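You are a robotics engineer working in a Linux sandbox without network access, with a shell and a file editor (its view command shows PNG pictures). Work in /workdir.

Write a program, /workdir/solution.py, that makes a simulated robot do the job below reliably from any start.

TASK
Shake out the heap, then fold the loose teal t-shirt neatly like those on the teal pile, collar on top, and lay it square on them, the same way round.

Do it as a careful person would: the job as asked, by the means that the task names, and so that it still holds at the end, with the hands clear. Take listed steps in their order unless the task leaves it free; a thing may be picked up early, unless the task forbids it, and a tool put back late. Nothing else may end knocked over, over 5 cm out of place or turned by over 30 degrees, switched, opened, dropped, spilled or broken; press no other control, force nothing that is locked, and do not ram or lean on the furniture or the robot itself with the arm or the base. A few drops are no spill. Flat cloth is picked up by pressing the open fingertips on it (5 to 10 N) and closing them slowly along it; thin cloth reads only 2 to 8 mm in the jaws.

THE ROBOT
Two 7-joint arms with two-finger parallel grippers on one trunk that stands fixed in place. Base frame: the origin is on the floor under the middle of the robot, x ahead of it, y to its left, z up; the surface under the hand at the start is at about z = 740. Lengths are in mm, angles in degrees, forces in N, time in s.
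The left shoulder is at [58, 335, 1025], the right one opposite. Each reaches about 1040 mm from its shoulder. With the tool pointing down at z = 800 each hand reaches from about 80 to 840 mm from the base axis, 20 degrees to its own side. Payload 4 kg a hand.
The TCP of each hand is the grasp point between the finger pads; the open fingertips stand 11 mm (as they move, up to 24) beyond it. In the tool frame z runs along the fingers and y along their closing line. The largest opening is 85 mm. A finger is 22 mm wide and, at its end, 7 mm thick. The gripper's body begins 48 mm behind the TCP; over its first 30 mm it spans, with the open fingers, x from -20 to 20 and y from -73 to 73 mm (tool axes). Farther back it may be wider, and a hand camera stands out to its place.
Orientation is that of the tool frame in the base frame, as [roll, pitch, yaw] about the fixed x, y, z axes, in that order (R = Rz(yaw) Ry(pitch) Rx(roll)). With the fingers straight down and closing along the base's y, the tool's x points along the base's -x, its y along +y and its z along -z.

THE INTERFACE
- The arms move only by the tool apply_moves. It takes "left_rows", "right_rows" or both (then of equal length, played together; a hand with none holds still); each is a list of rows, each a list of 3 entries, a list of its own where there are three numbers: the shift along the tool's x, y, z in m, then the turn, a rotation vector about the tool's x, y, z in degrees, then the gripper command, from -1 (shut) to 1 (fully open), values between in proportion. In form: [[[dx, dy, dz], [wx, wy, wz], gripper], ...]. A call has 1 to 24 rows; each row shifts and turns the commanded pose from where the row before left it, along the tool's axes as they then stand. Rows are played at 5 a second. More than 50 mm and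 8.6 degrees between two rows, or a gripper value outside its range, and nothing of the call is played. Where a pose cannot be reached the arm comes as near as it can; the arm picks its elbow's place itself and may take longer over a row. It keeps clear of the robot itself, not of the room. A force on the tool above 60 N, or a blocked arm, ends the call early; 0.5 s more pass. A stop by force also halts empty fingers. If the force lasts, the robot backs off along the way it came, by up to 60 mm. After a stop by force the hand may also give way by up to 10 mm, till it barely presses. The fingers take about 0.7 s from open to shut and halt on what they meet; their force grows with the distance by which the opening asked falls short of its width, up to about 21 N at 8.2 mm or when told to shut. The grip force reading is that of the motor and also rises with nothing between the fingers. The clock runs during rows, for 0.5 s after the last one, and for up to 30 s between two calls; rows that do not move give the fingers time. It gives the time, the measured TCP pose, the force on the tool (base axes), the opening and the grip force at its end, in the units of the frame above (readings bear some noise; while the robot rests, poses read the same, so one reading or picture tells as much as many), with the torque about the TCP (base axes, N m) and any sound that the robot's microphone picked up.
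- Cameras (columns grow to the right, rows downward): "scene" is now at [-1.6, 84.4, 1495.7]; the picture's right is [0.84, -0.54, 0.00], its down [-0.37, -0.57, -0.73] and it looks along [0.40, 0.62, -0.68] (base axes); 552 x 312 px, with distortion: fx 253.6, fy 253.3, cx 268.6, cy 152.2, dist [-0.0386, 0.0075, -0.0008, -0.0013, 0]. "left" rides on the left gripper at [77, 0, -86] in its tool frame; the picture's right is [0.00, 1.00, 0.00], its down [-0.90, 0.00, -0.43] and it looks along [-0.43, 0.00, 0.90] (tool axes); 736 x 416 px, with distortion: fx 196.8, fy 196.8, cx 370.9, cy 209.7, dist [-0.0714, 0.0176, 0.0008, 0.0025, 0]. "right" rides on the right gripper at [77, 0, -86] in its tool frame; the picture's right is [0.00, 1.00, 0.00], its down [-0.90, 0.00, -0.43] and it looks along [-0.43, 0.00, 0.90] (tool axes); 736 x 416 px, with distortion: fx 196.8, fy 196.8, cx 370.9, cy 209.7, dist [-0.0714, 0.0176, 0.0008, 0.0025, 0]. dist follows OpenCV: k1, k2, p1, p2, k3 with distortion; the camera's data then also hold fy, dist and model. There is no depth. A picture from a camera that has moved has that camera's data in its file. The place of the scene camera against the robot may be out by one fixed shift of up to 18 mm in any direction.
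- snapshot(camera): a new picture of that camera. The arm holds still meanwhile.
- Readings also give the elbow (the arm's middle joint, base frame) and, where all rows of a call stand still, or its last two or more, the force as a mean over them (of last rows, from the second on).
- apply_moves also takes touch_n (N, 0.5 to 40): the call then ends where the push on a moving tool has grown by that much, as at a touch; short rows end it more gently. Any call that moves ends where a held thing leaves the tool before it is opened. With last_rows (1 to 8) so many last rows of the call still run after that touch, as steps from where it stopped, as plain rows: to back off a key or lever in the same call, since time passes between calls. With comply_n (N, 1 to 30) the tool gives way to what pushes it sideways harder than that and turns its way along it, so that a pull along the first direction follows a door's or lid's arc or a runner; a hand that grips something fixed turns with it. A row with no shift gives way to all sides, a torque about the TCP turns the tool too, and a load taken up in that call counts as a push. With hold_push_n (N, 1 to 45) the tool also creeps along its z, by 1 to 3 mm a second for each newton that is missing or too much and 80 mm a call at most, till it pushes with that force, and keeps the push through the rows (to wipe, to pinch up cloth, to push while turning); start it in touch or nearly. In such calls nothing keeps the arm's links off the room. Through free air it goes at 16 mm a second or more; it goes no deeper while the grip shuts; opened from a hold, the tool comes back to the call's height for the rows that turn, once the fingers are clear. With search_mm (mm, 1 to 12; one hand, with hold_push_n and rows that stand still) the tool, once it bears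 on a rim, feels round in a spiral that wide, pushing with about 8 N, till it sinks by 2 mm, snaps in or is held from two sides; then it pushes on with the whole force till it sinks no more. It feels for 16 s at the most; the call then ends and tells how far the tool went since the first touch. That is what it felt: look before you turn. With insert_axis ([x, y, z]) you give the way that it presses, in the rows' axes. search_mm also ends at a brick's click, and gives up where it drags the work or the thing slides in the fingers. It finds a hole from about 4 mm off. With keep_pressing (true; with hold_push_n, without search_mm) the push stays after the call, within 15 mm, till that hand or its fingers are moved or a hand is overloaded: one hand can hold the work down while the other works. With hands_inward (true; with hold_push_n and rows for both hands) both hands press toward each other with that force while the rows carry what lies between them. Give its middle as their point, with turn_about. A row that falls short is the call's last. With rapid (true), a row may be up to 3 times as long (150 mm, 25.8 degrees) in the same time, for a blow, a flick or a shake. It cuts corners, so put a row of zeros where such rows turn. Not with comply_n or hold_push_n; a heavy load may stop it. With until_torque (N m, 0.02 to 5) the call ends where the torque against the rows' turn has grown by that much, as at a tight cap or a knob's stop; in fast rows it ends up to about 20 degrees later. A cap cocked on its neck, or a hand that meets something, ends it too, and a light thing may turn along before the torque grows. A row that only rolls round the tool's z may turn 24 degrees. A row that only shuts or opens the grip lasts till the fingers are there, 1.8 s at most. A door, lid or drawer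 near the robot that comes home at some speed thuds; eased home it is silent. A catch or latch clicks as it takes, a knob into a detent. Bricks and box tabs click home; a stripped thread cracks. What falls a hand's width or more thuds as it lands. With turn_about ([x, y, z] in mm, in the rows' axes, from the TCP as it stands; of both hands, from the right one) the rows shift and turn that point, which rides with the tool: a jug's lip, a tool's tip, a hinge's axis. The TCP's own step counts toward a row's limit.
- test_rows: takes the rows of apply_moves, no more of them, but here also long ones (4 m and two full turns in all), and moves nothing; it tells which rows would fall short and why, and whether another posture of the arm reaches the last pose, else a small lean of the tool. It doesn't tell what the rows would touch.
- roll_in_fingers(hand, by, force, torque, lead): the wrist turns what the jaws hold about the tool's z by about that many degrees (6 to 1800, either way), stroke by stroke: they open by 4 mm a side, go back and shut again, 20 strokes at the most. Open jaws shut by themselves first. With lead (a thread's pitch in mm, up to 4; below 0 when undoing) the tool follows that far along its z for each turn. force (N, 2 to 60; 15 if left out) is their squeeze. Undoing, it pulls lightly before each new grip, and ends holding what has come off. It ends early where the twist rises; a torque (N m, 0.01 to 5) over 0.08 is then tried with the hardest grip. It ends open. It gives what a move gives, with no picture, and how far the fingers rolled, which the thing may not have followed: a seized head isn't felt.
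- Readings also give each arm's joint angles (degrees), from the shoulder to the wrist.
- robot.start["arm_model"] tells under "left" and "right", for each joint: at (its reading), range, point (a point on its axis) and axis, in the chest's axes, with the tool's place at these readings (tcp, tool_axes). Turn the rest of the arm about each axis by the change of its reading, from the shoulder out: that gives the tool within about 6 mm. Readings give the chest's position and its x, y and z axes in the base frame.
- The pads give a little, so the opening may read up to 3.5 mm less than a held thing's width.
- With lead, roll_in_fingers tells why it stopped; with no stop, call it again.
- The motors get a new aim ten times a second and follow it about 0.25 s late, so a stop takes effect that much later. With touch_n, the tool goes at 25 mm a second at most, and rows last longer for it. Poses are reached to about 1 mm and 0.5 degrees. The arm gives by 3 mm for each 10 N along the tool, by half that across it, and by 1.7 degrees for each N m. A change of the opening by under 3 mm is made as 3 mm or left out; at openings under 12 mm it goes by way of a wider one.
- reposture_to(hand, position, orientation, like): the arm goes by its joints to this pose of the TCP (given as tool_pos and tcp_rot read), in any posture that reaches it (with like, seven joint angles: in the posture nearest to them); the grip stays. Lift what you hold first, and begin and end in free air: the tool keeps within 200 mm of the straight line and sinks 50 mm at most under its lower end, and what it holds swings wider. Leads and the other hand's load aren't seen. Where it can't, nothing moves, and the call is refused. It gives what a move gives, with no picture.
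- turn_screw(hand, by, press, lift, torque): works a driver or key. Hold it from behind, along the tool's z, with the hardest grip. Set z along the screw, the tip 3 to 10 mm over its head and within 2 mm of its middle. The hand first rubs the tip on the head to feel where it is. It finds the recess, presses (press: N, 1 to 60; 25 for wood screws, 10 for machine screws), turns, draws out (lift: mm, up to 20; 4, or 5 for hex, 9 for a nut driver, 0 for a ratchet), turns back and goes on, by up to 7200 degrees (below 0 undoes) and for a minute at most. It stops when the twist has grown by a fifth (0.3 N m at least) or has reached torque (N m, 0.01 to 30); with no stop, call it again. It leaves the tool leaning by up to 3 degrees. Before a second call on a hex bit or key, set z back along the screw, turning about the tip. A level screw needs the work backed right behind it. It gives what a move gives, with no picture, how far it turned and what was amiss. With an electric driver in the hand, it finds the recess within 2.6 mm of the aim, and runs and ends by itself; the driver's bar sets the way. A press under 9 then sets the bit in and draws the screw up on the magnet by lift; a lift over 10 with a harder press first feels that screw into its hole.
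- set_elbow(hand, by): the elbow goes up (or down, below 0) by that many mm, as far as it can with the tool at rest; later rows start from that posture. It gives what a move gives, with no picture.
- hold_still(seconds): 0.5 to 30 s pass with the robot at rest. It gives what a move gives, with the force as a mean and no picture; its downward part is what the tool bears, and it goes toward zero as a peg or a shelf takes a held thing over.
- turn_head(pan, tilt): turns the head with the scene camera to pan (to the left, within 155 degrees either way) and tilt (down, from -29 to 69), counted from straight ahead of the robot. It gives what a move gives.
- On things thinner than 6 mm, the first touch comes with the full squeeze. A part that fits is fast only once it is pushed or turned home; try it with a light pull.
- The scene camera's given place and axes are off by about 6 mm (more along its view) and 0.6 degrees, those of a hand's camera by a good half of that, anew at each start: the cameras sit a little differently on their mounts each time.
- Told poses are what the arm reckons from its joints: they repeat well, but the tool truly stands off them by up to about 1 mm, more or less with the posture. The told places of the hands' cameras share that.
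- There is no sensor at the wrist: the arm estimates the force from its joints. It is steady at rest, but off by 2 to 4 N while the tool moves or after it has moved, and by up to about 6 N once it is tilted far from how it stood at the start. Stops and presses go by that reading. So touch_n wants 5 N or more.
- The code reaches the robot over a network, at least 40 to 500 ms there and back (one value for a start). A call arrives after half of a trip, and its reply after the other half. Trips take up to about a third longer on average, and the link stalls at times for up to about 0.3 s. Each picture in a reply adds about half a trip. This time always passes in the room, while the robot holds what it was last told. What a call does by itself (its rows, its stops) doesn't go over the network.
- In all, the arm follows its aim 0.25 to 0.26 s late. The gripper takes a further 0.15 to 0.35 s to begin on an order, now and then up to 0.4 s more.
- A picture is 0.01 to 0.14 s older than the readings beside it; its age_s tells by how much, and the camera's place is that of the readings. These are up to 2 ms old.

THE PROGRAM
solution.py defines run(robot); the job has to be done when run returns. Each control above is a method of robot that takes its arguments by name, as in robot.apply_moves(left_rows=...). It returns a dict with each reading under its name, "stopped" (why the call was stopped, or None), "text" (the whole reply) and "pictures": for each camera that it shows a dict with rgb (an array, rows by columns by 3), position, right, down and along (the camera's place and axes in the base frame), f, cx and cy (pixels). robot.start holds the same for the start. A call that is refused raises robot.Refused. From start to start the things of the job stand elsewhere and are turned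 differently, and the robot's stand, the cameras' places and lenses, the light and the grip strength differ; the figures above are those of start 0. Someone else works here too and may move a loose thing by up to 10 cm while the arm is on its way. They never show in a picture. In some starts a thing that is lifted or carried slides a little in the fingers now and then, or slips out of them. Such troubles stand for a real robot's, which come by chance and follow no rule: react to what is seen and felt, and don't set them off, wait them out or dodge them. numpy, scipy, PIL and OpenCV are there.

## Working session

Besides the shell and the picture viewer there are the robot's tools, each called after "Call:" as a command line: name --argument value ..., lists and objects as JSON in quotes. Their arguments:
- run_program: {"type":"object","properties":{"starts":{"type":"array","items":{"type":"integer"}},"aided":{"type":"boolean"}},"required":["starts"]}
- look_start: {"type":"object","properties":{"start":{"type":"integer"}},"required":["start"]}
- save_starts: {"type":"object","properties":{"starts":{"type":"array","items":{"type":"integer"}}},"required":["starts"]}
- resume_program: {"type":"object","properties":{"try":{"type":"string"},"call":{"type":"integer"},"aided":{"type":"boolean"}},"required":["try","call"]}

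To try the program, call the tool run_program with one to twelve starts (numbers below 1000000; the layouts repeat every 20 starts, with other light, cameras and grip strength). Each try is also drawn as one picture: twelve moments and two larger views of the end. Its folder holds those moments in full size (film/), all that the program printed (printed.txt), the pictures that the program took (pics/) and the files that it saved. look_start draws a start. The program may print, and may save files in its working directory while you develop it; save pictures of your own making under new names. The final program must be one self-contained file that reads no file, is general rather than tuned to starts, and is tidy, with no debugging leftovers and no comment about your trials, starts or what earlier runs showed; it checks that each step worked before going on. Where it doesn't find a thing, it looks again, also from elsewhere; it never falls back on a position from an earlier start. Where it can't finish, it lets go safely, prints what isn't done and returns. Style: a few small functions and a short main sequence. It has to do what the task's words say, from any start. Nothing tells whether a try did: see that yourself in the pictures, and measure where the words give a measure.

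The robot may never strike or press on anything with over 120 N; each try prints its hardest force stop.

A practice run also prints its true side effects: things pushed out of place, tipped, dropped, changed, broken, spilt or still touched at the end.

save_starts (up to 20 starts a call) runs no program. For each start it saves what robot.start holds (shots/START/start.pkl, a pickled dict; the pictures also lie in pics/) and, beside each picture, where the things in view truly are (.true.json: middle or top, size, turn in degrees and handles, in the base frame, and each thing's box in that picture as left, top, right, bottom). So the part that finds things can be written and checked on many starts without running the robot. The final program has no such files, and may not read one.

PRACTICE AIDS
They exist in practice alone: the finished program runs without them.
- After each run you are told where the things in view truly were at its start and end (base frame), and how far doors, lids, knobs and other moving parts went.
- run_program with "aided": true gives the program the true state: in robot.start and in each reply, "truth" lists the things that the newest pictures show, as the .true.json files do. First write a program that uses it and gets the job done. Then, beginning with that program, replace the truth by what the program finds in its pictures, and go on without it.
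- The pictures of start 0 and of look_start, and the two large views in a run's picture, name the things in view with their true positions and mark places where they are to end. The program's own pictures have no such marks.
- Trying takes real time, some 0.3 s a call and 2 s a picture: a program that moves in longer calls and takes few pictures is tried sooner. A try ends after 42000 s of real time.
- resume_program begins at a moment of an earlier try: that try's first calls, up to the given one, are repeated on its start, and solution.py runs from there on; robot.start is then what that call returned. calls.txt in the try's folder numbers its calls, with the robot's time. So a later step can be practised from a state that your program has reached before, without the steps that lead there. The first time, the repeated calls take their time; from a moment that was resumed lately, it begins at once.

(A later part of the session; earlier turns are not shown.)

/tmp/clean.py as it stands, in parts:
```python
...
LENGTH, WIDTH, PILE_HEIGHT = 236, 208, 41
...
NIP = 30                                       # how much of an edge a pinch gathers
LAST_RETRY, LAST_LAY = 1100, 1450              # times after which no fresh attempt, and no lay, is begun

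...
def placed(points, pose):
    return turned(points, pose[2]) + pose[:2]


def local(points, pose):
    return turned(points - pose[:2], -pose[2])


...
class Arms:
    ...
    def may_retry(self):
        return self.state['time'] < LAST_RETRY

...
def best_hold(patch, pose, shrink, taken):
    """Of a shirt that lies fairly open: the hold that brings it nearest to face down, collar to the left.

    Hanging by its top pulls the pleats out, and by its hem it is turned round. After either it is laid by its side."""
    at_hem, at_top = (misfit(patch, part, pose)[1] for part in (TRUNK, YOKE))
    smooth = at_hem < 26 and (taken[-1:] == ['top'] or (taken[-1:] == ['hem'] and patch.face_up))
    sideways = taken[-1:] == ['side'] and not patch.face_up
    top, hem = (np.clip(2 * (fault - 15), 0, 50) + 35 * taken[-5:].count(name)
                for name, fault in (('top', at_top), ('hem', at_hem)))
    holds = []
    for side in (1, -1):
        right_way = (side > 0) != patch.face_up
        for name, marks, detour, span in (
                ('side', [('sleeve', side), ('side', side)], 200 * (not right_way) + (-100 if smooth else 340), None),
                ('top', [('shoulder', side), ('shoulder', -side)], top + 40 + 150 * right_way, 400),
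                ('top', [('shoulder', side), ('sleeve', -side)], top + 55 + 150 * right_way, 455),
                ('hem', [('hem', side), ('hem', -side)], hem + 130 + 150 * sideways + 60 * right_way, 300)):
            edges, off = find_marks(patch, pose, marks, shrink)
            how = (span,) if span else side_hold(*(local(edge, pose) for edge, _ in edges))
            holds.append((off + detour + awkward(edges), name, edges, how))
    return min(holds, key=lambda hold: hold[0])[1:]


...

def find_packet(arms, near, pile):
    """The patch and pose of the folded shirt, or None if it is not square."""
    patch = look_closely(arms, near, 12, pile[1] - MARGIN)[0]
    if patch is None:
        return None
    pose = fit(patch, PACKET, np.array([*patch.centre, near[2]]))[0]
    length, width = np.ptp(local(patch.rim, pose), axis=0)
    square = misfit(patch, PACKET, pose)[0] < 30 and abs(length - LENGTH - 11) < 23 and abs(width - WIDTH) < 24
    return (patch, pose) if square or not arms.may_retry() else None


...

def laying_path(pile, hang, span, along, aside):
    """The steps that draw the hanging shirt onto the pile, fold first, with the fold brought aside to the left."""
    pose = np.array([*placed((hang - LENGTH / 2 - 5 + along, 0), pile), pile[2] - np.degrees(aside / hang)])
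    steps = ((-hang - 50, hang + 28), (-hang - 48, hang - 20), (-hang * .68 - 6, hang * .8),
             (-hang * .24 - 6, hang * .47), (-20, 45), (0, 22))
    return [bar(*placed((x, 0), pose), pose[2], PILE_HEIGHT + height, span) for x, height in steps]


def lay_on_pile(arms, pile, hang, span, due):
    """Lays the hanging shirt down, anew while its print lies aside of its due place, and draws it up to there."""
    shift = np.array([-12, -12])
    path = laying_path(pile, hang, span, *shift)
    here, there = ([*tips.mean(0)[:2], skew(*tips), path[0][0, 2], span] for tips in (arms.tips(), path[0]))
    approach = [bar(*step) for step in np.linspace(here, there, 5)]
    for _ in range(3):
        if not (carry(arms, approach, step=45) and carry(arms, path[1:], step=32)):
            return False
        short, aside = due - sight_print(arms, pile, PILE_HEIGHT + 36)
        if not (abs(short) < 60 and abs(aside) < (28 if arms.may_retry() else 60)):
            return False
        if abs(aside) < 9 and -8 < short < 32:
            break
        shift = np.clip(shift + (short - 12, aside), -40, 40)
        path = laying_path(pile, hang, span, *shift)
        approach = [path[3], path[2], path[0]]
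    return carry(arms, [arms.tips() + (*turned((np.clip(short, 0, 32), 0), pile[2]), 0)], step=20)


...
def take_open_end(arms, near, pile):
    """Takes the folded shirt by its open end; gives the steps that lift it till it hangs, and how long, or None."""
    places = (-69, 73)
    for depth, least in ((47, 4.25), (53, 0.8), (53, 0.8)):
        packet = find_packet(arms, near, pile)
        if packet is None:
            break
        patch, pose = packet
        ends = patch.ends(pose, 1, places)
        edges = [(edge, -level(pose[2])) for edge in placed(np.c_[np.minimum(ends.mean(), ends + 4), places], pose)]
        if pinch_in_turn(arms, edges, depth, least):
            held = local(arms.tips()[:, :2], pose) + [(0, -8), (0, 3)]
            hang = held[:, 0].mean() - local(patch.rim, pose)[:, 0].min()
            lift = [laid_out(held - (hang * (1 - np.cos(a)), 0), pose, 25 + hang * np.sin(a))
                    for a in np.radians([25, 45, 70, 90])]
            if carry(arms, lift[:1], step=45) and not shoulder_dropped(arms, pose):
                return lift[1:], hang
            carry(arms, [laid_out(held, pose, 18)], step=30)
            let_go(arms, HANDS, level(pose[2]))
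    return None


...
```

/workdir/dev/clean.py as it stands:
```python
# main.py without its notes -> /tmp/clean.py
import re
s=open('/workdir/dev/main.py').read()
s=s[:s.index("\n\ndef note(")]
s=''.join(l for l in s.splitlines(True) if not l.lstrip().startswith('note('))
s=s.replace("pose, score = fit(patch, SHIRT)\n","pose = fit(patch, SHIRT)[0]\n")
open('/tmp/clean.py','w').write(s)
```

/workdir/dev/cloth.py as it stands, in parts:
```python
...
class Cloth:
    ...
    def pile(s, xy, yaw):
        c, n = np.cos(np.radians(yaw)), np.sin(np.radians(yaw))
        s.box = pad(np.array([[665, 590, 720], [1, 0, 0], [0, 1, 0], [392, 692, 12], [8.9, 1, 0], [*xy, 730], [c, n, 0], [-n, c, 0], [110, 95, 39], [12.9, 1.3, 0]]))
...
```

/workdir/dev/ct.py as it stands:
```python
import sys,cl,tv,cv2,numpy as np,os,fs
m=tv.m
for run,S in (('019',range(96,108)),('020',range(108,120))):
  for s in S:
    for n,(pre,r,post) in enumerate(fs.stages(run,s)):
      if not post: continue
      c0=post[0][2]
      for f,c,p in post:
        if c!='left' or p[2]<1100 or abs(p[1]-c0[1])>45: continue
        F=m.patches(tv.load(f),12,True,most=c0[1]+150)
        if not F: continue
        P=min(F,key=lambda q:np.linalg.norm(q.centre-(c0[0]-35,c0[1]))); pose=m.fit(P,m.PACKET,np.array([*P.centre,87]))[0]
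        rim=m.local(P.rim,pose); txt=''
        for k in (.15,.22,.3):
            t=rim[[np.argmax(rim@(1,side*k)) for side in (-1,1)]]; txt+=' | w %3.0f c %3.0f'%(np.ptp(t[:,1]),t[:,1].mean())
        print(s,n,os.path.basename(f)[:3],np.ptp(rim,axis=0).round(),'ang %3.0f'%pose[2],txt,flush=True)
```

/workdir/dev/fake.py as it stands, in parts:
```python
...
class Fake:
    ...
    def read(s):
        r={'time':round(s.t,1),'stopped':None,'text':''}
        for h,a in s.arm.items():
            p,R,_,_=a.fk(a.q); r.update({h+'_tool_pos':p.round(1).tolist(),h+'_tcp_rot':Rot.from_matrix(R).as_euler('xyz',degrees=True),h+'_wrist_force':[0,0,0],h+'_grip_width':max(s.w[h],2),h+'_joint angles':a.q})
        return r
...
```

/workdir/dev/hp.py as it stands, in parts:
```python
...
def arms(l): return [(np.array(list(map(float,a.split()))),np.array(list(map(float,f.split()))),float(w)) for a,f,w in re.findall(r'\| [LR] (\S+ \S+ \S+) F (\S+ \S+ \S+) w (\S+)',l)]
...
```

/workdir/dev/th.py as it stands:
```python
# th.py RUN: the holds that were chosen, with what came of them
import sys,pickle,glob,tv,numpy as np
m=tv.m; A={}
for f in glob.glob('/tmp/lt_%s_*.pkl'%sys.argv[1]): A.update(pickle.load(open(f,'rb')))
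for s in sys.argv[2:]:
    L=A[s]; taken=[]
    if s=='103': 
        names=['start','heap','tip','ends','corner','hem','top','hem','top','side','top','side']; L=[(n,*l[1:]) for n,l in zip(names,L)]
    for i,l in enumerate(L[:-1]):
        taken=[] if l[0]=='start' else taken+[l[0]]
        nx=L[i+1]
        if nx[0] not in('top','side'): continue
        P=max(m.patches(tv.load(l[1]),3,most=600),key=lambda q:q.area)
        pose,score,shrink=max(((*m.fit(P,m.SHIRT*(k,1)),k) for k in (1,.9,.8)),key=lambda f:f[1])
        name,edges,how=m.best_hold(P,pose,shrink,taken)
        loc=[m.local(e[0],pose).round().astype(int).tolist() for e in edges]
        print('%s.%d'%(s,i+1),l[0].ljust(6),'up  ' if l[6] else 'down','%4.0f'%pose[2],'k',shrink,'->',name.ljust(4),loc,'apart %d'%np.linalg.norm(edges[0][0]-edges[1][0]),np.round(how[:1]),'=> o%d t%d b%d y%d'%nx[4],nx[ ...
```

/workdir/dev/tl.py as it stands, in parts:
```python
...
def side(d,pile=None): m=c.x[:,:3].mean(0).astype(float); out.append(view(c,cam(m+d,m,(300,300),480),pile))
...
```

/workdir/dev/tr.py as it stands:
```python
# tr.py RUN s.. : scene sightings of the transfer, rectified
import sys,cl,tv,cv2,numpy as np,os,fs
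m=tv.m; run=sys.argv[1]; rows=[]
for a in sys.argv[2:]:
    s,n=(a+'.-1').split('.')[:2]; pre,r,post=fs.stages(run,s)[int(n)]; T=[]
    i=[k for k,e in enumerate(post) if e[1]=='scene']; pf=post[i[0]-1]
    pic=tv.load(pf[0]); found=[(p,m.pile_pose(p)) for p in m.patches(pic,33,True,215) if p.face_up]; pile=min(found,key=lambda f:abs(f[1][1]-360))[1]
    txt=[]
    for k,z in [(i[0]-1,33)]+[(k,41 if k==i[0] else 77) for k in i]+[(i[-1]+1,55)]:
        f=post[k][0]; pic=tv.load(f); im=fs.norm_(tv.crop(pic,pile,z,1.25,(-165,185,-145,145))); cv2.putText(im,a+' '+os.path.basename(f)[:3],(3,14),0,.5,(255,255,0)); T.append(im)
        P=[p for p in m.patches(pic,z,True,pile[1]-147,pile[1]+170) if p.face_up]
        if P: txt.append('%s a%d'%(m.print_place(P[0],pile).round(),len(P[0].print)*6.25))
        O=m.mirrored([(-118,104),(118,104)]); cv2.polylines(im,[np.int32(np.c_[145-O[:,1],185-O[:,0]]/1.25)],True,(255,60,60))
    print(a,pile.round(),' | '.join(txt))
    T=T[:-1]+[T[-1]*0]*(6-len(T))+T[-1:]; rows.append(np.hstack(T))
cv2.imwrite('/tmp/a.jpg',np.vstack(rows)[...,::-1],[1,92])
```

```bash
cd /workdir/dev; python - <<'E'
s=open('main.py').read()
def rep(a,b):
    global s
    assert s.count(a)==1,a
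    s=s.replace(a,b)
rep('''    Hanging by its top pulls the pleats out, and by its hem it is turned round. After either it is laid by its side."""''',
'''    Hanging by its top pulls the pleats out, and by its hem it is turned round. After either it is laid by its side.
    A fold across the shoulders that outlasts these turns is in the pinch itself, and only falls out by the hem."""''')
rep('''    sideways = taken[-1:] == ['side'] and not patch.face_up
''','''    sideways = taken[-1:] == ['side'] and not patch.face_up
    stuck = taken[-6:] == ['top', 'side'] * 3 and at_top > 26
''')
rep("hem + 130 + 150 * sideways + 60 * right_way, 300)):","hem + 130 + 150 * sideways - 400 * stuck + 60 * right_way, 300)):")
rep('''def find_packet(arms, near, pile):
    """The patch and pose of the folded shirt, or None if it is not square."""''','''def collar_tips(patch, pose):
    """The y of the two corners that jut out farthest at the open end of a folded shirt: the collar's, if all is well."""
    rim = local(patch.rim, pose)
    return rim[np.argmax(rim @ [(4, 4), (-1, 1)], axis=0), 1]


def find_packet(arms, near, pile):
    """The patch and pose of the folded shirt, or None if it is not square or its hem sticks out."""''')
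rep('''    return (patch, pose) if square or not arms.may_retry() else None
''','''    return (patch, pose) if (square and np.ptp(collar_tips(patch, pose)) < 138) or not arms.may_retry() else None
''')
rep('''def laying_path(pile, hang, span, along, aside):
    """The steps that draw the hanging shirt onto the pile, fold first, with the fold brought aside to the left."""
    pose = np.array([*placed((hang - LENGTH / 2 - 5 + along, 0), pile), pile[2] - np.degrees(aside / hang)])''',
'''def laying_path(pile, hang, span, along, aside, swing):
    """The steps that draw the hanging shirt onto the pile, fold first; a swing brings the fold farther to the left."""
    pose = np.array([*placed((hang - LENGTH / 2 - 5 + along, aside), pile), pile[2] - np.degrees(swing / hang)])''')
rep("shift = np.array([-12, -12])","shift = np.array([-12, 0, -12])")
rep("shift = np.clip(shift + (short - 12, aside), -40, 40)","shift = np.clip(shift + (short - 12, .4 * aside, .6 * aside), (-40, -12, -40), (40, 12, 40))")
rep('''    """Takes the folded shirt by its open end; gives the steps that lift it till it hangs, and how long, or None."""
    places = (-69, 73)
''','''    """Takes the folded shirt beside its collar; gives the steps that lift it till it hangs, and how long, or None."""
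''')
rep('''        patch, pose = packet
        ends =''','''        patch, pose = packet
        places = np.clip(.7 * collar_tips(patch, pose).mean(), -4, 9) + (-68, 74)
        ends =''')
open('main.py','w').write(s)
E
python clean.py; awk 'length>120{print FILENAME": "FNR" "length}' /tmp/clean.py; python th.py 020 116 2>&1 | head -12; cat r.sh
```

```text
/tmp/clean.py: 628 122
/tmp/clean.py: 761 121
116.5 corner down  -80 k 1 -> top  [[401, -203], [409, 202]] apart 404 [400] => o13 t10 b79 y79 [ 741.  231. -174.]
116.6 top    down -174 k 1 -> side [[353, 259], [19, 164]] apart 346 [355.] => o10 t24 b24 y2 [537. -14.  84.]
116.7 side   down   84 k 1 -> top  [[404, -199], [351, 268]] apart 470 [455] => o18 t2 b101 y101 [744. 191. 178.]
116.8 top    down  178 k 1 -> side [[361, 248], [18, 173]] apart 351 [356.] => o14 t34 b32 y9 [529. -23.  84.]
116.9 side   down   84 k 0.9 -> top  [[367, -199], [320, 263]] apart 465 [455] => o18 t2 b103 y103 [737. 174. 176.]
116.10 top    down  176 k 1 -> side [[351, 239], [17, 175]] apart 340 [348.] => o7 t32 b34 y34 [528. -14.  86.]
116.11 side   down   88 k 0.9 -> hem  [[6, -145], [-8, 155]] apart 301 [300] => o19 t5 b105 y105 [734. 141. 172.]
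116.12 top    down  172 k 1 -> side [[336, 228], [23, 171]] apart 318 [343.] => o11 t2 b65 y65 [531.   3.  88.]
116.13 side   down   88 k 1 -> hem  [[2, -157], [2, 154]] apart 311 [300] => o22 t2 b112 y112 [727. 164. 176.]
116.14 top    down  176 k 1 -> side [[346, 226], [18, 175]] apart 331 [342.] => o6 t5 b41 y41 [528.   0.  86.]
116.15 side   down   86 k 1 -> hem  [[2, -155], [6, 154]] apart 309 [300] => o22 t4 b97 y97 [729. 160. 176.]
116.16 top    down  176 k 1 -> side [[339, 237], [17, 176]] apart 327 [347.] => o8 t6 b46 y46 [530.   7.  88.]
# r.sh N.. : local runs, two at a time
cd /workdir/dev; for n in "$@"; do rm -rf /tmp/sim/start$n; done
printf '%s\n' "$@" | xargs -P 2 -I{} sh -c 'python sim.py /tmp/p.py {} > /tmp/o{}.txt 2>&1'
for n in "$@"; do tail -n ${T:-6} /tmp/o$n.txt | cut -c1-130; done; python strip.py /tmp/sim/start%s "$@"
```

```bash
cd /workdir/dev; sed -n '628p;761p' /tmp/clean.py; python - <<'E'
s=open('main.py').read()
def rep(a,b):
    global s
    assert s.count(a)==1,a
    s=s.replace(a,b)
rep('''    sideways = taken[-1:] == ['side'] and not patch.face_up
    stuck = taken[-6:] == ['top', 'side'] * 3 and at_top > 26
    top, hem = (np.clip(2 * (fault - 15), 0, 50) + 35 * taken[-5:].count(name)
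                for name, fault in (('top', at_top), ('hem', at_hem)))
''','''    sideways = taken[-1:] == ['side'] and not patch.face_up
    stuck = taken[-6:] == ['top', 'side'] * 3 and at_top > 26
    top, hem = (np.clip(2 * (fault - 15), 0, 50) + 35 * taken[-5:].count(name)
                for name, fault in (('top', at_top), ('hem', at_hem)))
    hem += 150 * sideways - 400 * stuck
''')
rep("hem + 130 + 150 * sideways - 400 * stuck + 60 * right_way, 300)):","hem + 130 + 60 * right_way, 300)):")
rep('''"""The y of the two corners that jut out farthest at the open end of a folded shirt: the collar's, if all is well."""''','''"""The y of the two corners that jut out farthest at the open end of a folded shirt, as the collar's should."""''')
open('main.py','w').write(s)
E
python clean.py; awk 'length>120{print FILENAME": "FNR" "length}' /tmp/clean.py; diff /tmp/clean.py ../solution.py; sed 's/^LAST_RETRY, LAST_LAY = 1100, 1450/LAST_RETRY, LAST_LAY = 100, 330/' /tmp/clean.py > /tmp/p.py; grep -n '^LAST_RETRY' /tmp/p.py; (time LAYERS=1 timeout 550 sh r.sh 2 3) 2>&1 | tail -30
```

```text
                ('hem', [('hem', side), ('hem', -side)], hem + 130 + 150 * sideways - 400 * stuck + 60 * right_way, 300)):
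    """The y of the two corners that jut out farthest at the open end of a folded shirt: the collar's, if all is well."""
613,614c613
<     Hanging by its top pulls the pleats out, and by its hem it is turned round. After either it is laid by its side.
<     A fold across the shoulders that outlasts these turns is in the pinch itself, and only falls out by the hem."""
---
>     Hanging by its top pulls the pleats out, and by its hem it is turned round. After either it is laid by its side."""
618d616
<     stuck = taken[-6:] == ['top', 'side'] * 3 and at_top > 26
621d618
<     hem += 150 * sideways - 400 * stuck
629c626
<                 ('hem', [('hem', side), ('hem', -side)], hem + 130 + 60 * right_way, 300)):
---
>                 ('hem', [('hem', side), ('hem', -side)], hem + 130 + 150 * sideways + 60 * right_way, 300)):
761,766d757
< def collar_tips(patch, pose):
<     """The y of the two corners that jut out farthest at the open end of a folded shirt, as the collar's should."""
<     rim = local(patch.rim, pose)
<     return rim[np.argmax(rim @ [(4, 4), (-1, 1)], axis=0), 1]
< 
< 
768c759
<     """The patch and pose of the folded shirt, or None if it is not square or its hem sticks out."""
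---
>     """The patch and pose of the folded shirt, or None if it is not square."""
775c766
<     return (patch, pose) if (square and np.ptp(collar_tips(patch, pose)) < 138) or not arms.may_retry() else None
---
>     return (patch, pose) if square or not arms.may_retry() else None
835,837c826,828
< def laying_path(pile, hang, span, along, aside, swing):
<     """The steps that draw the hanging shirt onto the pile, fold first; a swing brings the fold farther to the left."""
<     pose = np.array([*placed((hang - LENGTH / 2 - 5 + along, aside), pile), pile[2] - np.degrees(swing / hang)])
---
> def laying_path(pile, hang, span, along, aside):
>     """The steps that draw the hanging shirt onto the pile, fold first, with the fold brought aside to the left."""
>     pose = np.array([*placed((hang - LENGTH / 2 - 5 + along, 0), pile), pile[2] - np.degrees(aside / hang)])
845c836
<     shift = np.array([-12, 0, -12])
---
>     shift = np.array([-12, -12])
857c848
<         shift = np.clip(shift + (short - 12, .4 * aside, .6 * aside), (-40, -12, -40), (40, 12, 40))
---
>         shift = np.clip(shift + (short - 12, aside), -40, 40)
871c862,863
<     """Takes the folded shirt beside its collar; gives the steps that lift it till it hangs, and how long, or None."""
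---
>     """Takes the folded shirt by its open end; gives the steps that lift it till it hangs, and how long, or None."""
>     places = (-69, 73)
877d868
<         places = np.clip(.7 * collar_tips(patch, pose).mean(), -4, 9) + (-68, 74)
39:LAST_RETRY, LAST_LAY = 100, 330              # times after which no fresh attempt, and no lay, is begun
Shaken out by the ends
Shaken out by the top
Shaken out by the side
  !! singularright t 271 call 130 [ 47.  32.   8. 123. -29.   9. -17.]
Not done: the shirt does not lie neatly on the pile
== start 2 sim 394 awake 203 real 120
Shaken out by the top
Shaken out by the top
Shaken out by the side
  !! singularright t 184 call 88 [ 46.  35.   9. 117. -24.   9. -19.]
Not done: the shirt does not lie neatly on the pile
== start 3 sim 332 awake 167 real 106
Traceback (most recent call last):
  File "/workdir/dev/strip.py", line 8, in <module>
    w=max(r.shape[1] for r in rows); im=np.vstack([np.pad(r,((0,0),(0,w-r.shape[1]),(0,0))) for r in rows]); k=min(1,1900/w,1500/im.shape[0])
ValueError: max() iterable argument is empty

real	2m0.576s
user	3m34.961s
sys	0m1.011s
```

```bash
cd /workdir/dev; cp main.py main_r021.py; cp /tmp/clean.py clean_r021.py; cp /tmp/clean.py ../solution.py; python -c "import ast;ast.parse(open('/workdir/solution.py').read())"; grep -n "note(" ../solution.py; df -h /workdir | tail -1
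```

```text
/dev/vda        252G  2.3G   79G   3% /
```

Call:
run_program --starts '[120,121,122,123,124,125,126,127,128,129,130,131]'

```text
start 120: the program ran to its end; ended at 876 s after 346 calls; force stops 0; side effects: none; picture: runs/021_start120/film.png
truly, at the start (base frame, mm): teal t-shirt middle [551.0, 437.0, 770.0], its own corners (two of the hem, then the upper outer ends) [[631.0, 430.0, 742.0], [557.0, 467.0, 745.0], [549.0, 523.0, 741.0], [621.0, 359.0, 741.0]], the middle of its top edge [451.0, 444.0, 749.0], 17% lying open; folded teal t-shirt middle [480.0, 846.0, 771.0], turned -68.0 degrees
truly, at the end (base frame, mm): teal t-shirt middle [460.0, 844.0, 794.0], its own corners (two of the hem, then the upper outer ends) [[552.0, 908.0, 798.0], [568.0, 866.0, 791.0], [471.0, 857.0, 792.0], [489.0, 825.0, 806.0]], the middle of its top edge [568.0, 898.0, 789.0], 27% lying open; folded teal t-shirt middle [470.0, 853.0, 771.0], turned -64.0 degrees; folded teal t-shirt middle [482.0, 853.0, 750.0], turned -67.0 degrees
Shaken out by the heap
Shaken out by the tip
Shaken out by the ends
Shaken out by the tip
Shaken out by the ends
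Shaken out by the corner
Shaken out by the top
Shaken out by the side
Shaken out by the top
Shaken out by the side
Shaken out by the top
Shaken out by the side
Shaken out by the hem
Shaken out by the side
Shaken out by the top
Shaken out by the side
Shaken out by the top
Shaken out by the side
Shaken out by the top
Shaken out by the side
Shaken out by the top
Shaken out by the side
Shaken out by the top
Shaken out by the side
Shaken out by the top
Shaken out by the side
The shirt lies folded on the pile.

start 121: the program ran to its end; ended at 477 s after 176 calls; force stops 0; side effects: none; picture: runs/021_start121/film.png
truly, at the start (base frame, mm): teal t-shirt middle [540.0, 440.0, 770.0], its own corners (two of the hem, then the upper outer ends) [[500.0, 509.0, 742.0], [512.0, 427.0, 745.0], [471.0, 388.0, 741.0], [564.0, 542.0, 741.0]], the middle of its top edge [592.0, 353.0, 749.0], 17% lying open; folded teal t-shirt middle [452.0, 820.0, 771.0], turned -106.0 degrees; folded teal t-shirt middle [462.0, 819.0, 750.0], turned -108.0 degrees
truly, at the end (base frame, mm): teal t-shirt middle [453.0, 827.0, 794.0], its own corners (two of the hem, then the upper outer ends) [[557.0, 821.0, 796.0], [531.0, 759.0, 795.0], [468.0, 838.0, 792.0], [458.0, 792.0, 802.0]], the middle of its top edge [564.0, 806.0, 793.0], 28% lying open; folded teal t-shirt middle [448.0, 835.0, 771.0], turned -104.0 degrees; folded teal t-shirt middle [457.0, 820.0, 750.0], turned -104.0 degrees
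Shaken out by the heap
Shaken out by the tip
Shaken out by the ends
Shaken out by the corner
Shaken out by the top
Shaken out by the side
Shaken out by the top
Shaken out by the side
Shaken out by the top
Shaken out by the side
The shirt lies folded on the pile.

start 122: the program ran to its end; ended at 448 s after 196 calls; force stops 0; side effects: none; picture: runs/021_start122/film.png
truly, at the start (base frame, mm): teal t-shirt middle [542.0, 441.0, 770.0], its own corners (two of the hem, then the upper outer ends) [[532.0, 521.0, 742.0], [512.0, 440.0, 745.0], [458.0, 421.0, 741.0], [604.0, 526.0, 741.0]], the middle of its top edge [556.0, 341.0, 749.0], 17% lying open; folded teal t-shirt middle [516.0, 807.0, 771.0], turned -73.0 degrees
truly, at the end (base frame, mm): teal t-shirt middle [506.0, 803.0, 793.0], its own corners (two of the hem, then the upper outer ends) [[569.0, 909.0, 795.0], [633.0, 813.0, 792.0], [505.0, 845.0, 799.0], [537.0, 773.0, 800.0]], the middle of its top edge [612.0, 843.0, 788.0], 28% lying open; folded teal t-shirt middle [510.0, 812.0, 771.0], turned -71.0 degrees; folded teal t-shirt middle [522.0, 814.0, 750.0], turned -73.0 degrees
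Shaken out by the heap
Shaken out by the tip
Shaken out by the ends
Shaken out by the corner
Shaken out by the hem
Shaken out by the side
Shaken out by the top
Shaken out by the side
Shaken out by the top
Shaken out by the side
Shaken out by the top
Shaken out by the side
The shirt lies folded on the pile.

start 123: the program ran to its end; ended at 526 s after 223 calls; force stops 0; side effects: none; picture: runs/021_start123/film.png
truly, at the start (base frame, mm): teal t-shirt middle [545.0, 428.0, 770.0], its own corners (two of the hem, then the upper outer ends) [[524.0, 351.0, 742.0], [574.0, 417.0, 745.0], [630.0, 415.0, 741.0], [456.0, 374.0, 741.0]], the middle of its top edge [571.0, 526.0, 749.0], 18% lying open
truly, at the end (base frame, mm): teal t-shirt middle [453.0, 852.0, 792.0], its own corners (two of the hem, then the upper outer ends) [[543.0, 935.0, 791.0], [572.0, 856.0, 790.0], [434.0, 870.0, 795.0], [478.0, 812.0, 796.0]], the middle of its top edge [569.0, 903.0, 789.0], 29% lying open; folded teal t-shirt middle [458.0, 861.0, 771.0], turned -72.0 degrees; folded teal t-shirt middle [472.0, 860.0, 750.0], turned -72.0 degrees
Shaken out by the heap
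Shaken out by the tip
Shaken out by the corner
Shaken out by the tip
Shaken out by the ends
Shaken out by the corner
Shaken out by the hem
Shaken out by the side
Shaken out by the top
Shaken out by the side
Shaken out by the top
Shaken out by the side
Shaken out by the top
Shaken out by the side
The shirt lies folded on the pile.

start 124: the program ran to its end; ended at 536 s after 222 calls; force stops 0; side effects: none; picture: runs/021_start124/film.png
truly, at the start (base frame, mm): teal t-shirt middle [546.0, 429.0, 770.0], its own corners (two of the hem, then the upper outer ends) [[540.0, 349.0, 742.0], [576.0, 424.0, 745.0], [632.0, 432.0, 741.0], [469.0, 358.0, 741.0]], the middle of its top edge [553.0, 529.0, 749.0], 17% lying open
truly, at the end (base frame, mm): teal t-shirt middle [461.0, 868.0, 794.0], its own corners (two of the hem, then the upper outer ends) [[570.0, 873.0, 789.0], [577.0, 817.0, 795.0], [486.0, 863.0, 797.0], [456.0, 827.0, 798.0]], the middle of its top edge [572.0, 850.0, 790.0], 26% lying open; folded teal t-shirt middle [470.0, 869.0, 771.0], turned -97.0 degrees; folded teal t-shirt middle [479.0, 856.0, 750.0], turned -98.0 degrees
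Shaken out by the heap
Shaken out by the tip
Shaken out by the corner
Shaken out by the hem
Shaken out by the top
Shaken out by the side
Shaken out by the top
Shaken out by the side
Shaken out by the top
Shaken out by the side
Shaken out by the top
Shaken out by the side
Shaken out by the top
Shaken out by the side
The shirt lies folded on the pile.

start 125: the program ran to its end; ended at 1199 s after 504 calls; force stops 0; side effects: none; picture: runs/021_start125/film.png
truly, at the start (base frame, mm): teal t-shirt middle [544.0, 454.0, 772.0], its own corners (two of the hem, then the upper outer ends) [[512.0, 510.0, 742.0], [549.0, 444.0, 741.0], [529.0, 335.0, 741.0], [460.0, 451.0, 741.0]], the middle of its top edge [490.0, 349.0, 744.0], 18% lying open; folded teal t-shirt middle [467.0, 722.0, 771.0], turned -69.0 degrees; folded teal t-shirt middle [476.0, 734.0, 750.0], turned -72.0 degrees
truly, at the end (base frame, mm): teal t-shirt middle [458.0, 735.0, 795.0], its own corners (two of the hem, then the upper outer ends) [[556.0, 804.0, 799.0], [584.0, 740.0, 797.0], [447.0, 781.0, 790.0], [484.0, 711.0, 794.0]], the middle of its top edge [553.0, 784.0, 793.0], 27% lying open; folded teal t-shirt middle [465.0, 735.0, 771.0], turned -66.0 degrees; folded teal t-shirt middle [474.0, 735.0, 750.0], turned -68.0 degrees
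Shaken out by the heap
Shaken out by the tip
Shaken out by the ends
Shaken out by the tip
Shaken out by the ends
Shaken out by the corner
Shaken out by the hem
Shaken out by the tip
Shaken out by the ends
Shaken out by the corner
Shaken out by the top
Shaken out by the tip
Shaken out by the ends
Shaken out by the corner
Shaken out by the corner
Shaken out by the tip
Shaken out by the ends
Shaken out by the corner
Shaken out by the hem
Shaken out by the hem
Shaken out by the tip
Shaken out by the ends
Shaken out by the corner
Shaken out by the corner
Shaken out by the hem
Shaken out by the tip
Shaken out by the ends
Shaken out by the corner
Shaken out by the hem
Shaken out by the tip
Shaken out by the ends
Shaken out by the corner
Shaken out by the corner
Shaken out by the hem
Shaken out by the tip
Shaken out by the ends
Shaken out by the corner
Shaken out by the top
Shaken out by the side
The shirt lies folded on the pile.

start 126: the program ran to its end; ended at 374 s after 164 calls; force stops 0; side effects: none; picture: runs/021_start126/film.png
truly, at the start (base frame, mm): teal t-shirt middle [545.0, 442.0, 770.0], its own corners (two of the hem, then the upper outer ends) [[575.0, 516.0, 742.0], [518.0, 455.0, 745.0], [462.0, 463.0, 741.0], [640.0, 486.0, 741.0]], the middle of its top edge [510.0, 347.0, 749.0], 17% lying open; folded teal t-shirt middle [479.0, 759.0, 771.0], turned -69.0 degrees; folded teal t-shirt middle [488.0, 770.0, 750.0], turned -71.0 degrees
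truly, at the end (base frame, mm): teal t-shirt middle [473.0, 771.0, 793.0], its own corners (two of the hem, then the upper outer ends) [[578.0, 863.0, 790.0], [605.0, 795.0, 791.0], [421.0, 770.0, 796.0], [493.0, 728.0, 795.0]], the middle of its top edge [574.0, 814.0, 788.0], 28% lying open; folded teal t-shirt middle [473.0, 773.0, 771.0], turned -66.0 degrees; folded teal t-shirt middle [483.0, 773.0, 750.0], turned -68.0 degrees
Shaken out by the heap
Shaken out by the tip
Shaken out by the ends
Shaken out by the corner
Shaken out by the top
Shaken out by the side
Shaken out by the top
Shaken out by the side
The shirt lies folded on the pile.

start 127: the program ran to its end; ended at 617 s after 248 calls; force stops 0; side effects: none; picture: runs/021_start127/film.png
truly, at the start (base frame, mm): teal t-shirt middle [563.0, 430.0, 772.0], its own corners (two of the hem, then the upper outer ends) [[626.0, 442.0, 742.0], [552.0, 428.0, 741.0], [455.0, 482.0, 741.0], [587.0, 510.0, 741.0]], the middle of its top edge [481.0, 515.0, 744.0], 18% lying open; folded teal t-shirt middle [507.0, 743.0, 771.0], turned -61.0 degrees; folded teal t-shirt middle [513.0, 752.0, 750.0], turned -64.0 degrees
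truly, at the end (base frame, mm): teal t-shirt middle [489.0, 747.0, 794.0], its own corners (two of the hem, then the upper outer ends) [[579.0, 814.0, 787.0], [596.0, 790.0, 794.0], [490.0, 753.0, 786.0], [516.0, 725.0, 794.0]], the middle of its top edge [590.0, 803.0, 798.0], 28% lying open; folded teal t-shirt middle [495.0, 749.0, 771.0], turned -60.0 degrees; folded teal t-shirt middle [505.0, 749.0, 750.0], turned -61.0 degrees
Shaken out by the heap
Shaken out by the tip
Shaken out by the ends
Shaken out by the corner
Shaken out by the top
Shaken out by the side
Shaken out by the top
Shaken out by the side
Shaken out by the top
Shaken out by the side
Shaken out by the hem
Shaken out by the top
Shaken out by the side
Shaken out by the top
Shaken out by the side
Shaken out by the top
Shaken out by the side
The shirt lies folded on the pile.

start 128: the program ran to its end; ended at 627 s after 254 calls; force stops 0; side effects: none; picture: runs/021_start128/film.png
truly, at the start (base frame, mm): teal t-shirt middle [545.0, 454.0, 772.0], its own corners (two of the hem, then the upper outer ends) [[515.0, 511.0, 742.0], [550.0, 444.0, 741.0], [525.0, 336.0, 741.0], [461.0, 455.0, 741.0]], the middle of its top edge [486.0, 351.0, 744.0], 18% lying open; folded teal t-shirt middle [503.0, 830.0, 771.0], turned -116.0 degrees; folded teal t-shirt middle [513.0, 834.0, 750.0], turned -118.0 degrees
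truly, at the end (base frame, mm): teal t-shirt middle [487.0, 842.0, 795.0], its own corners (two of the hem, then the upper outer ends) [[595.0, 884.0, 793.0], [579.0, 760.0, 795.0], [525.0, 845.0, 794.0], [481.0, 823.0, 806.0]], the middle of its top edge [593.0, 792.0, 801.0], 27% lying open; folded teal t-shirt middle [500.0, 838.0, 771.0], turned -113.0 degrees; folded teal t-shirt middle [508.0, 832.0, 750.0], turned -113.0 degrees
Shaken out by the heap
Shaken out by the tip
Shaken out by the ends
Shaken out by the corner
Shaken out by the top
Shaken out by the hem
Shaken out by the hem
Shaken out by the top
Shaken out by the side
Shaken out by the top
Shaken out by the side
Shaken out by the top
Shaken out by the side
Shaken out by the top
Shaken out by the side
Shaken out by the top
Shaken out by the side
The shirt lies folded on the pile.

start 129: the program ran to its end; ended at 1489 s after 657 calls; force stops 0; side effects: none; picture: runs/021_start129/film.png
truly, at the start (base frame, mm): teal t-shirt middle [532.0, 421.0, 772.0], its own corners (two of the hem, then the upper outer ends) [[517.0, 359.0, 742.0], [535.0, 432.0, 741.0], [626.0, 496.0, 741.0], [594.0, 365.0, 741.0]], the middle of its top edge [644.0, 459.0, 744.0], 18% lying open; folded teal t-shirt middle [505.0, 873.0, 771.0], turned -104.0 degrees
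truly, at the end (base frame, mm): teal t-shirt middle [498.0, 885.0, 794.0], its own corners (two of the hem, then the upper outer ends) [[622.0, 898.0, 799.0], [607.0, 799.0, 795.0], [491.0, 859.0, 793.0], [513.0, 847.0, 799.0]], the middle of its top edge [614.0, 873.0, 798.0], 28% lying open; folded teal t-shirt middle [494.0, 895.0, 771.0], turned -100.0 degrees; folded teal t-shirt middle [508.0, 879.0, 750.0], turned -98.0 degrees
Shaken out by the heap
Shaken out by the tip
Shaken out by the ends
Shaken out by the tip
Shaken out by the ends
Shaken out by the corner
Shaken out by the top
Shaken out by the side
The shirt has not come to lie neatly on the pile; starting afresh.
Shaken out by the heap
Shaken out by the tip
Shaken out by the ends
Shaken out by the corner
Shaken out by the tip
Shaken out by the tip
Shaken out by the ends
Shaken out by the corner
Shaken out by the corner
Shaken out by the tip
Shaken out by the ends
Shaken out by the corner
Shaken out by the corner
Shaken out by the tip
Shaken out by the ends
Shaken out by the corner
Shaken out by the corner
Shaken out by the tip
Shaken out by the ends
Shaken out by the corner
Shaken out by the tip
Shaken out by the ends
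Shaken out by the corner
Shaken out by the hem
Shaken out by the tip
Shaken out by the tip
Shaken out by the ends
Shaken out by the tip
Shaken out by the ends
Shaken out by the corner
Shaken out by the corner
Shaken out by the hem
Shaken out by the tip
Shaken out by the ends
Shaken out by the top
Shaken out by the side
Shaken out by the top
Shaken out by the side
Shaken out by the top
Shaken out by the side
Not done: the shirt does not lie neatly on the pile

start 130: the program ran to its end; ended at 1035 s after 441 calls; force stops 0; side effects: none; picture: runs/021_start130/film.png
truly, at the start (base frame, mm): teal t-shirt middle [536.0, 418.0, 772.0], its own corners (two of the hem, then the upper outer ends) [[534.0, 354.0, 742.0], [536.0, 430.0, 741.0], [611.0, 512.0, 741.0], [608.0, 377.0, 741.0]], the middle of its top edge [637.0, 480.0, 744.0], 18% lying open
truly, at the end (base frame, mm): teal t-shirt middle [427.0, 864.0, 795.0], its own corners (two of the hem, then the upper outer ends) [[523.0, 934.0, 793.0], [530.0, 808.0, 791.0], [448.0, 879.0, 786.0], [433.0, 824.0, 796.0]], the middle of its top edge [542.0, 854.0, 790.0], 27% lying open; folded teal t-shirt middle [440.0, 866.0, 771.0], turned -96.0 degrees; folded teal t-shirt middle [453.0, 859.0, 750.0], turned -93.0 degrees
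Shaken out by the heap
Shaken out by the tip
Shaken out by the ends
Shaken out by the top
Shaken out by the side
The shirt has not come to lie neatly on the pile; starting afresh.
Shaken out by the heap
Shaken out by the tip
Shaken out by the ends
Shaken out by the corner
Shaken out by the top
Shaken out by the side
The shirt has not come to lie neatly on the pile; starting afresh.
Shaken out by the tip
Shaken out by the corner
Shaken out by the top
Shaken out by the tip
Shaken out by the ends
Shaken out by the corner
Shaken out by the top
Shaken out by the side
The shirt lies folded on the pile.

start 131: the program ran to its end; ended at 516 s after 210 calls; force stops 0; side effects: none; picture: runs/021_start131/film.png
truly, at the start (base frame, mm): teal t-shirt middle [546.0, 454.0, 772.0], its own corners (two of the hem, then the upper outer ends) [[520.0, 513.0, 742.0], [550.0, 444.0, 741.0], [518.0, 338.0, 741.0], [463.0, 461.0, 741.0]], the middle of its top edge [480.0, 356.0, 744.0], 18% lying open
truly, at the end (base frame, mm): teal t-shirt middle [446.0, 776.0, 794.0], its own corners (two of the hem, then the upper outer ends) [[560.0, 822.0, 799.0], [541.0, 726.0, 792.0], [463.0, 809.0, 797.0], [461.0, 737.0, 793.0]], the middle of its top edge [561.0, 778.0, 789.0], 27% lying open; folded teal t-shirt middle [454.0, 780.0, 771.0], turned -94.0 degrees; folded teal t-shirt middle [462.0, 771.0, 750.0], turned -95.0 degrees
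Shaken out by the heap
Shaken out by the tip
Shaken out by the corner
Shaken out by the tip
Shaken out by the corner
Shaken out by the hem
Shaken out by the hem
Shaken out by the top
Shaken out by the side
Shaken out by the hem
Shaken out by the side
Shaken out by the top
Shaken out by the side
The shirt lies folded on the pile.
```

```bash
cd /workdir/dev; cat > e21.py <<'E'
# true end data of run 021
D={
120:([460,844,794],[[552,908,798],[568,866,791],[471,857,792],[489,825,806]],[568,898,789],[470,853,-64],[482,853,-67],[480,846,-68]),
121:([453,827,794],[[557,821,796],[531,759,795],[468,838,792],[458,792,802]],[564,806,793],[448,835,-104],[457,820,-104],[452,820,-106]),
122:([506,803,793],[[569,909,795],[633,813,792],[505,845,799],[537,773,800]],[612,843,788],[510,812,-71],[522,814,-73],[516,807,-73]),
123:([453,852,792],[[543,935,791],[572,856,790],[434,870,795],[478,812,796]],[569,903,789],[458,861,-72],[472,860,-72],None),
124:([461,868,794],[[570,873,789],[577,817,795],[486,863,797],[456,827,798]],[572,850,790],[470,869,-97],[479,856,-98],None),
125:([458,735,795],[[556,804,799],[584,740,797],[447,781,790],[484,711,794]],[553,784,793],[465,735,-66],[474,735,-68],[467,722,-69]),
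126:([473,771,793],[[578,863,790],[605,795,791],[421,770,796],[493,728,795]],[574,814,788],[473,773,-66],[483,773,-68],[479,759,-69]),
127:([489,747,794],[[579,814,787],[596,790,794],[490,753,786],[516,725,794]],[590,803,798],[495,749,-60],[505,749,-61],[507,743,-61]),
128:([487,842,795],[[595,884,793],[579,760,795],[525,845,794],[481,823,806]],[593,792,801],[500,838,-113],[508,832,-113],[503,830,-116]),
129:([498,885,794],[[622,898,799],[607,799,795],[491,859,793],[513,847,799]],[614,873,798],[494,895,-100],[508,879,-98],[505,873,-104]),
130:([427,864,795],[[523,934,793],[530,808,791],[448,879,786],[433,824,796]],[542,854,790],[440,866,-96],[453,859,-93],None),
131:([446,776,794],[[560,822,799],[541,726,792],[463,809,797],[461,737,793]],[561,778,789],[454,780,-94],[462,771,-95],None),
}
E
python mf.py 021 $(seq 120 131)
```

```text
120 mean [-13.  -4.] hem [[98.0, 13.0], [94.0, -31.0]] sleeve [[3.0, 3.0], [5.0, -33.0]] neck [108.  -3.] z 794 789 lower [11. -5.] moved [-10, 7, 4]
121 mean [ 7. -7.] hem [[109.0, 13.0], [99.0, -54.0]] sleeve [[19.0, 8.0], [20.0, -39.0]] neck [120.  -0.] z 794 793 lower [ 12. -12.] moved [-4, 15, 2]
122 mean [-7. -7.] hem [[87.0, 73.0], [117.0, -39.0]] sleeve [[6.0, 33.0], [13.0, -46.0]] neck [107.  -4.] z 793 788 lower [12. -2.] moved [-6, 5, 2]
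123 mean [-8. -7.] hem [[104.0, 44.0], [107.0, -40.0]] sleeve [[-20.0, 16.0], [4.0, -53.0]] neck [119.   6.] z 792 789 lower [13. -5.] moved None
124 mean [-9. -2.] hem [[99.0, 16.0], [113.0, -39.0]] sleeve [[17.0, -4.0], [-9.0, -43.0]] neck [104.  -6.] z 794 790 lower [ 11. -12.] moved None
125 mean [-6.  3.] hem [[111.0, 26.0], [111.0, -44.0]] sleeve [[2.0, 49.0], [8.0, -30.0]] neck [100.   9.] z 795 793 lower [ 8. -4.] moved [-2, 13, 3]
126 mean [-1. -2.] hem [[133.0, 40.0], [130.0, -34.0]] sleeve [[-49.0, 18.0], [-0.0, -49.0]] neck [109.  -4.] z 793 788 lower [ 9. -4.] moved [-6, 14, 3]
127 mean [-6.  1.] hem [[105.0, 14.0], [108.0, -15.0]] sleeve [[-2.0, 6.0], [6.0, -31.0]] neck [109.  -1.] z 794 798 lower [ 9. -5.] moved [-12, 6, 1]
128 mean [-14.  -1.] hem [[69.0, 79.0], [103.0, -41.0]] sleeve [[20.0, 16.0], [-12.0, -21.0]] neck [104.  -6.] z 795 801 lower [10. -2.] moved [-3, 8, 3]
129 mean [ 6. -9.] hem [[126.0, 25.0], [128.0, -75.0]] sleeve [[3.0, -36.0], [27.0, -44.0]] neck [122.  -1.] z 794 798 lower [ 17. -13.] moved [-11, 22, 4]
130 mean [-13.  -3.] hem [[75.0, 76.0], [96.0, -48.0]] sleeve [[7.0, 14.0], [-3.0, -43.0]] neck [103.  -1.] z 795 790 lower [14. -6.] moved None
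131 mean [-8. -5.] hem [[103.0, 49.0], [91.0, -48.0]] sleeve [[7.0, 30.0], [10.0, -42.0]] neck [107.   5.] z 794 789 lower [ 9. -8.] moved None
```

View /tmp/a.jpg

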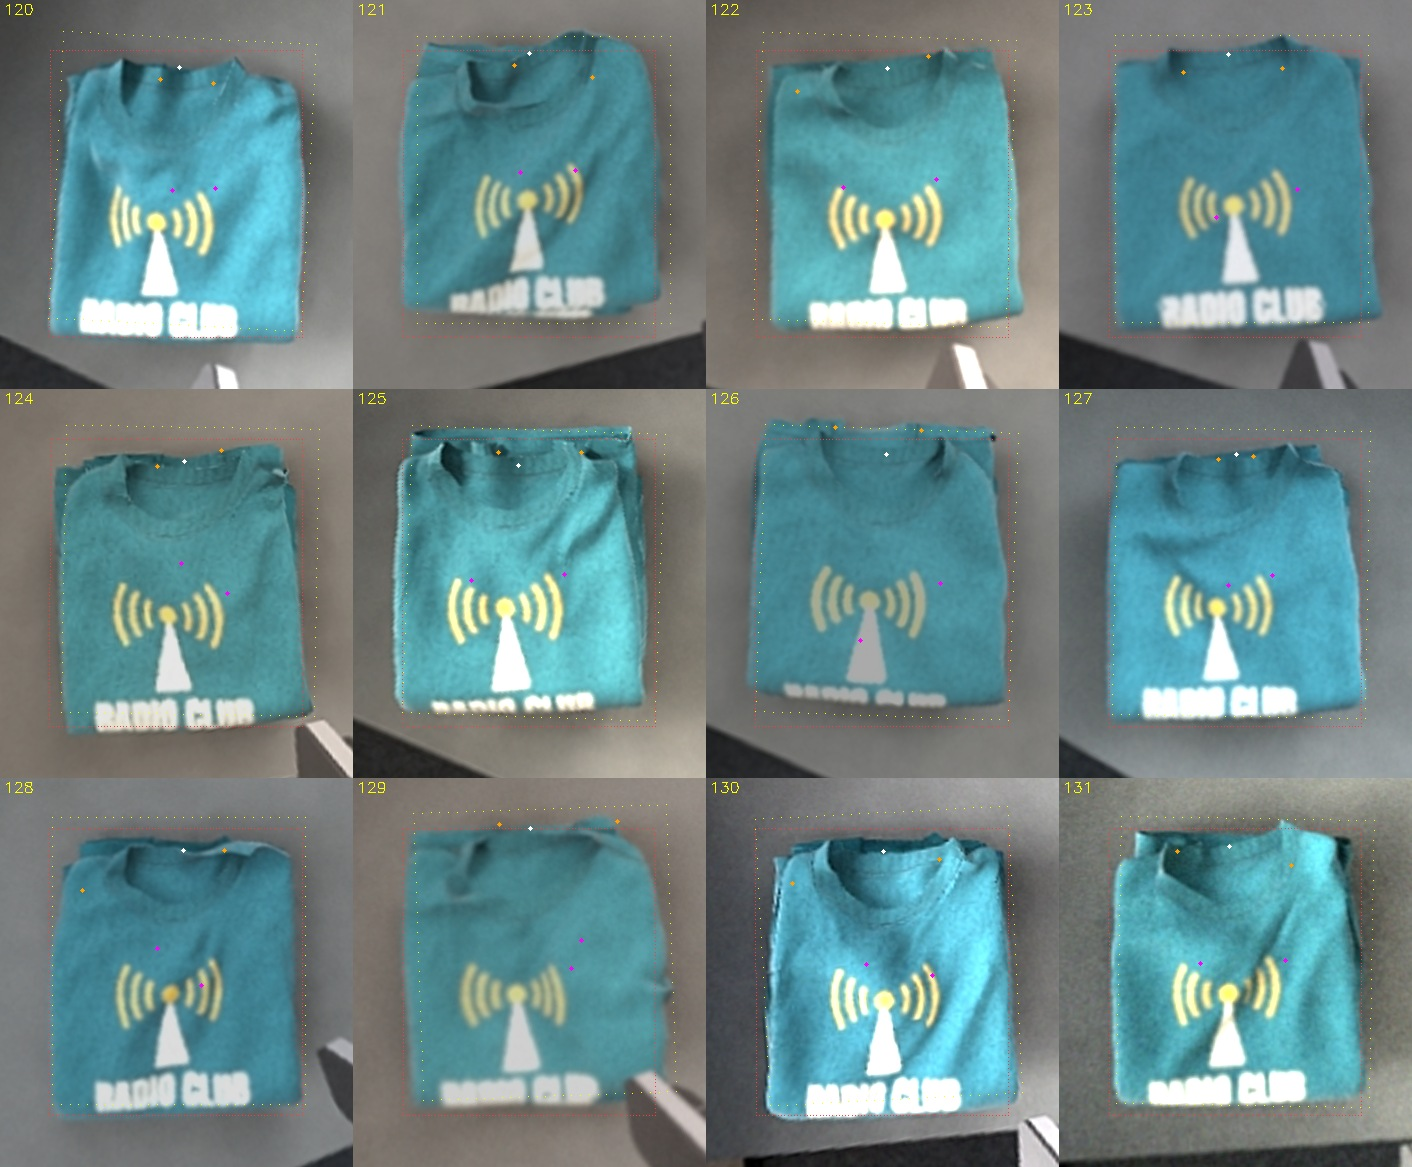

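```bash
cd /workdir/dev; python tr.py 021 129.0 129.1 130.0 130.1 130.2
```

```text
129.0 [461. 353.   0.] [-14.   5.] a6125 | [-11.  -4.] a6593 | [-36.  27.] a6587
129.1 [457. 357.  -4.] [-15.   4.] a6218 | [-14.  -5.] a6337 | [-42.  16.] a6168 | [-29.  -6.] a6868 | [-8.  8.] a5837
130.0 [460. 343.   8.] [-14.   5.] a5837 | [-18.   8.] a6850 | [-21.  16.] a8400 | [-29.   6.] a8281 | [-3.  5.] a6125
130.1 [457. 349.   4.] [-15.   6.] a5993 | [-19.  10.] a6675 | [-19.  13.] a8618 | [-11.  11.] a6318
130.2 [453. 340.   2.] [-14.   6.] a5987 | [-19.   9.] a6712 | [-12.   4.] a8712 | [-12.   5.] a6506
```

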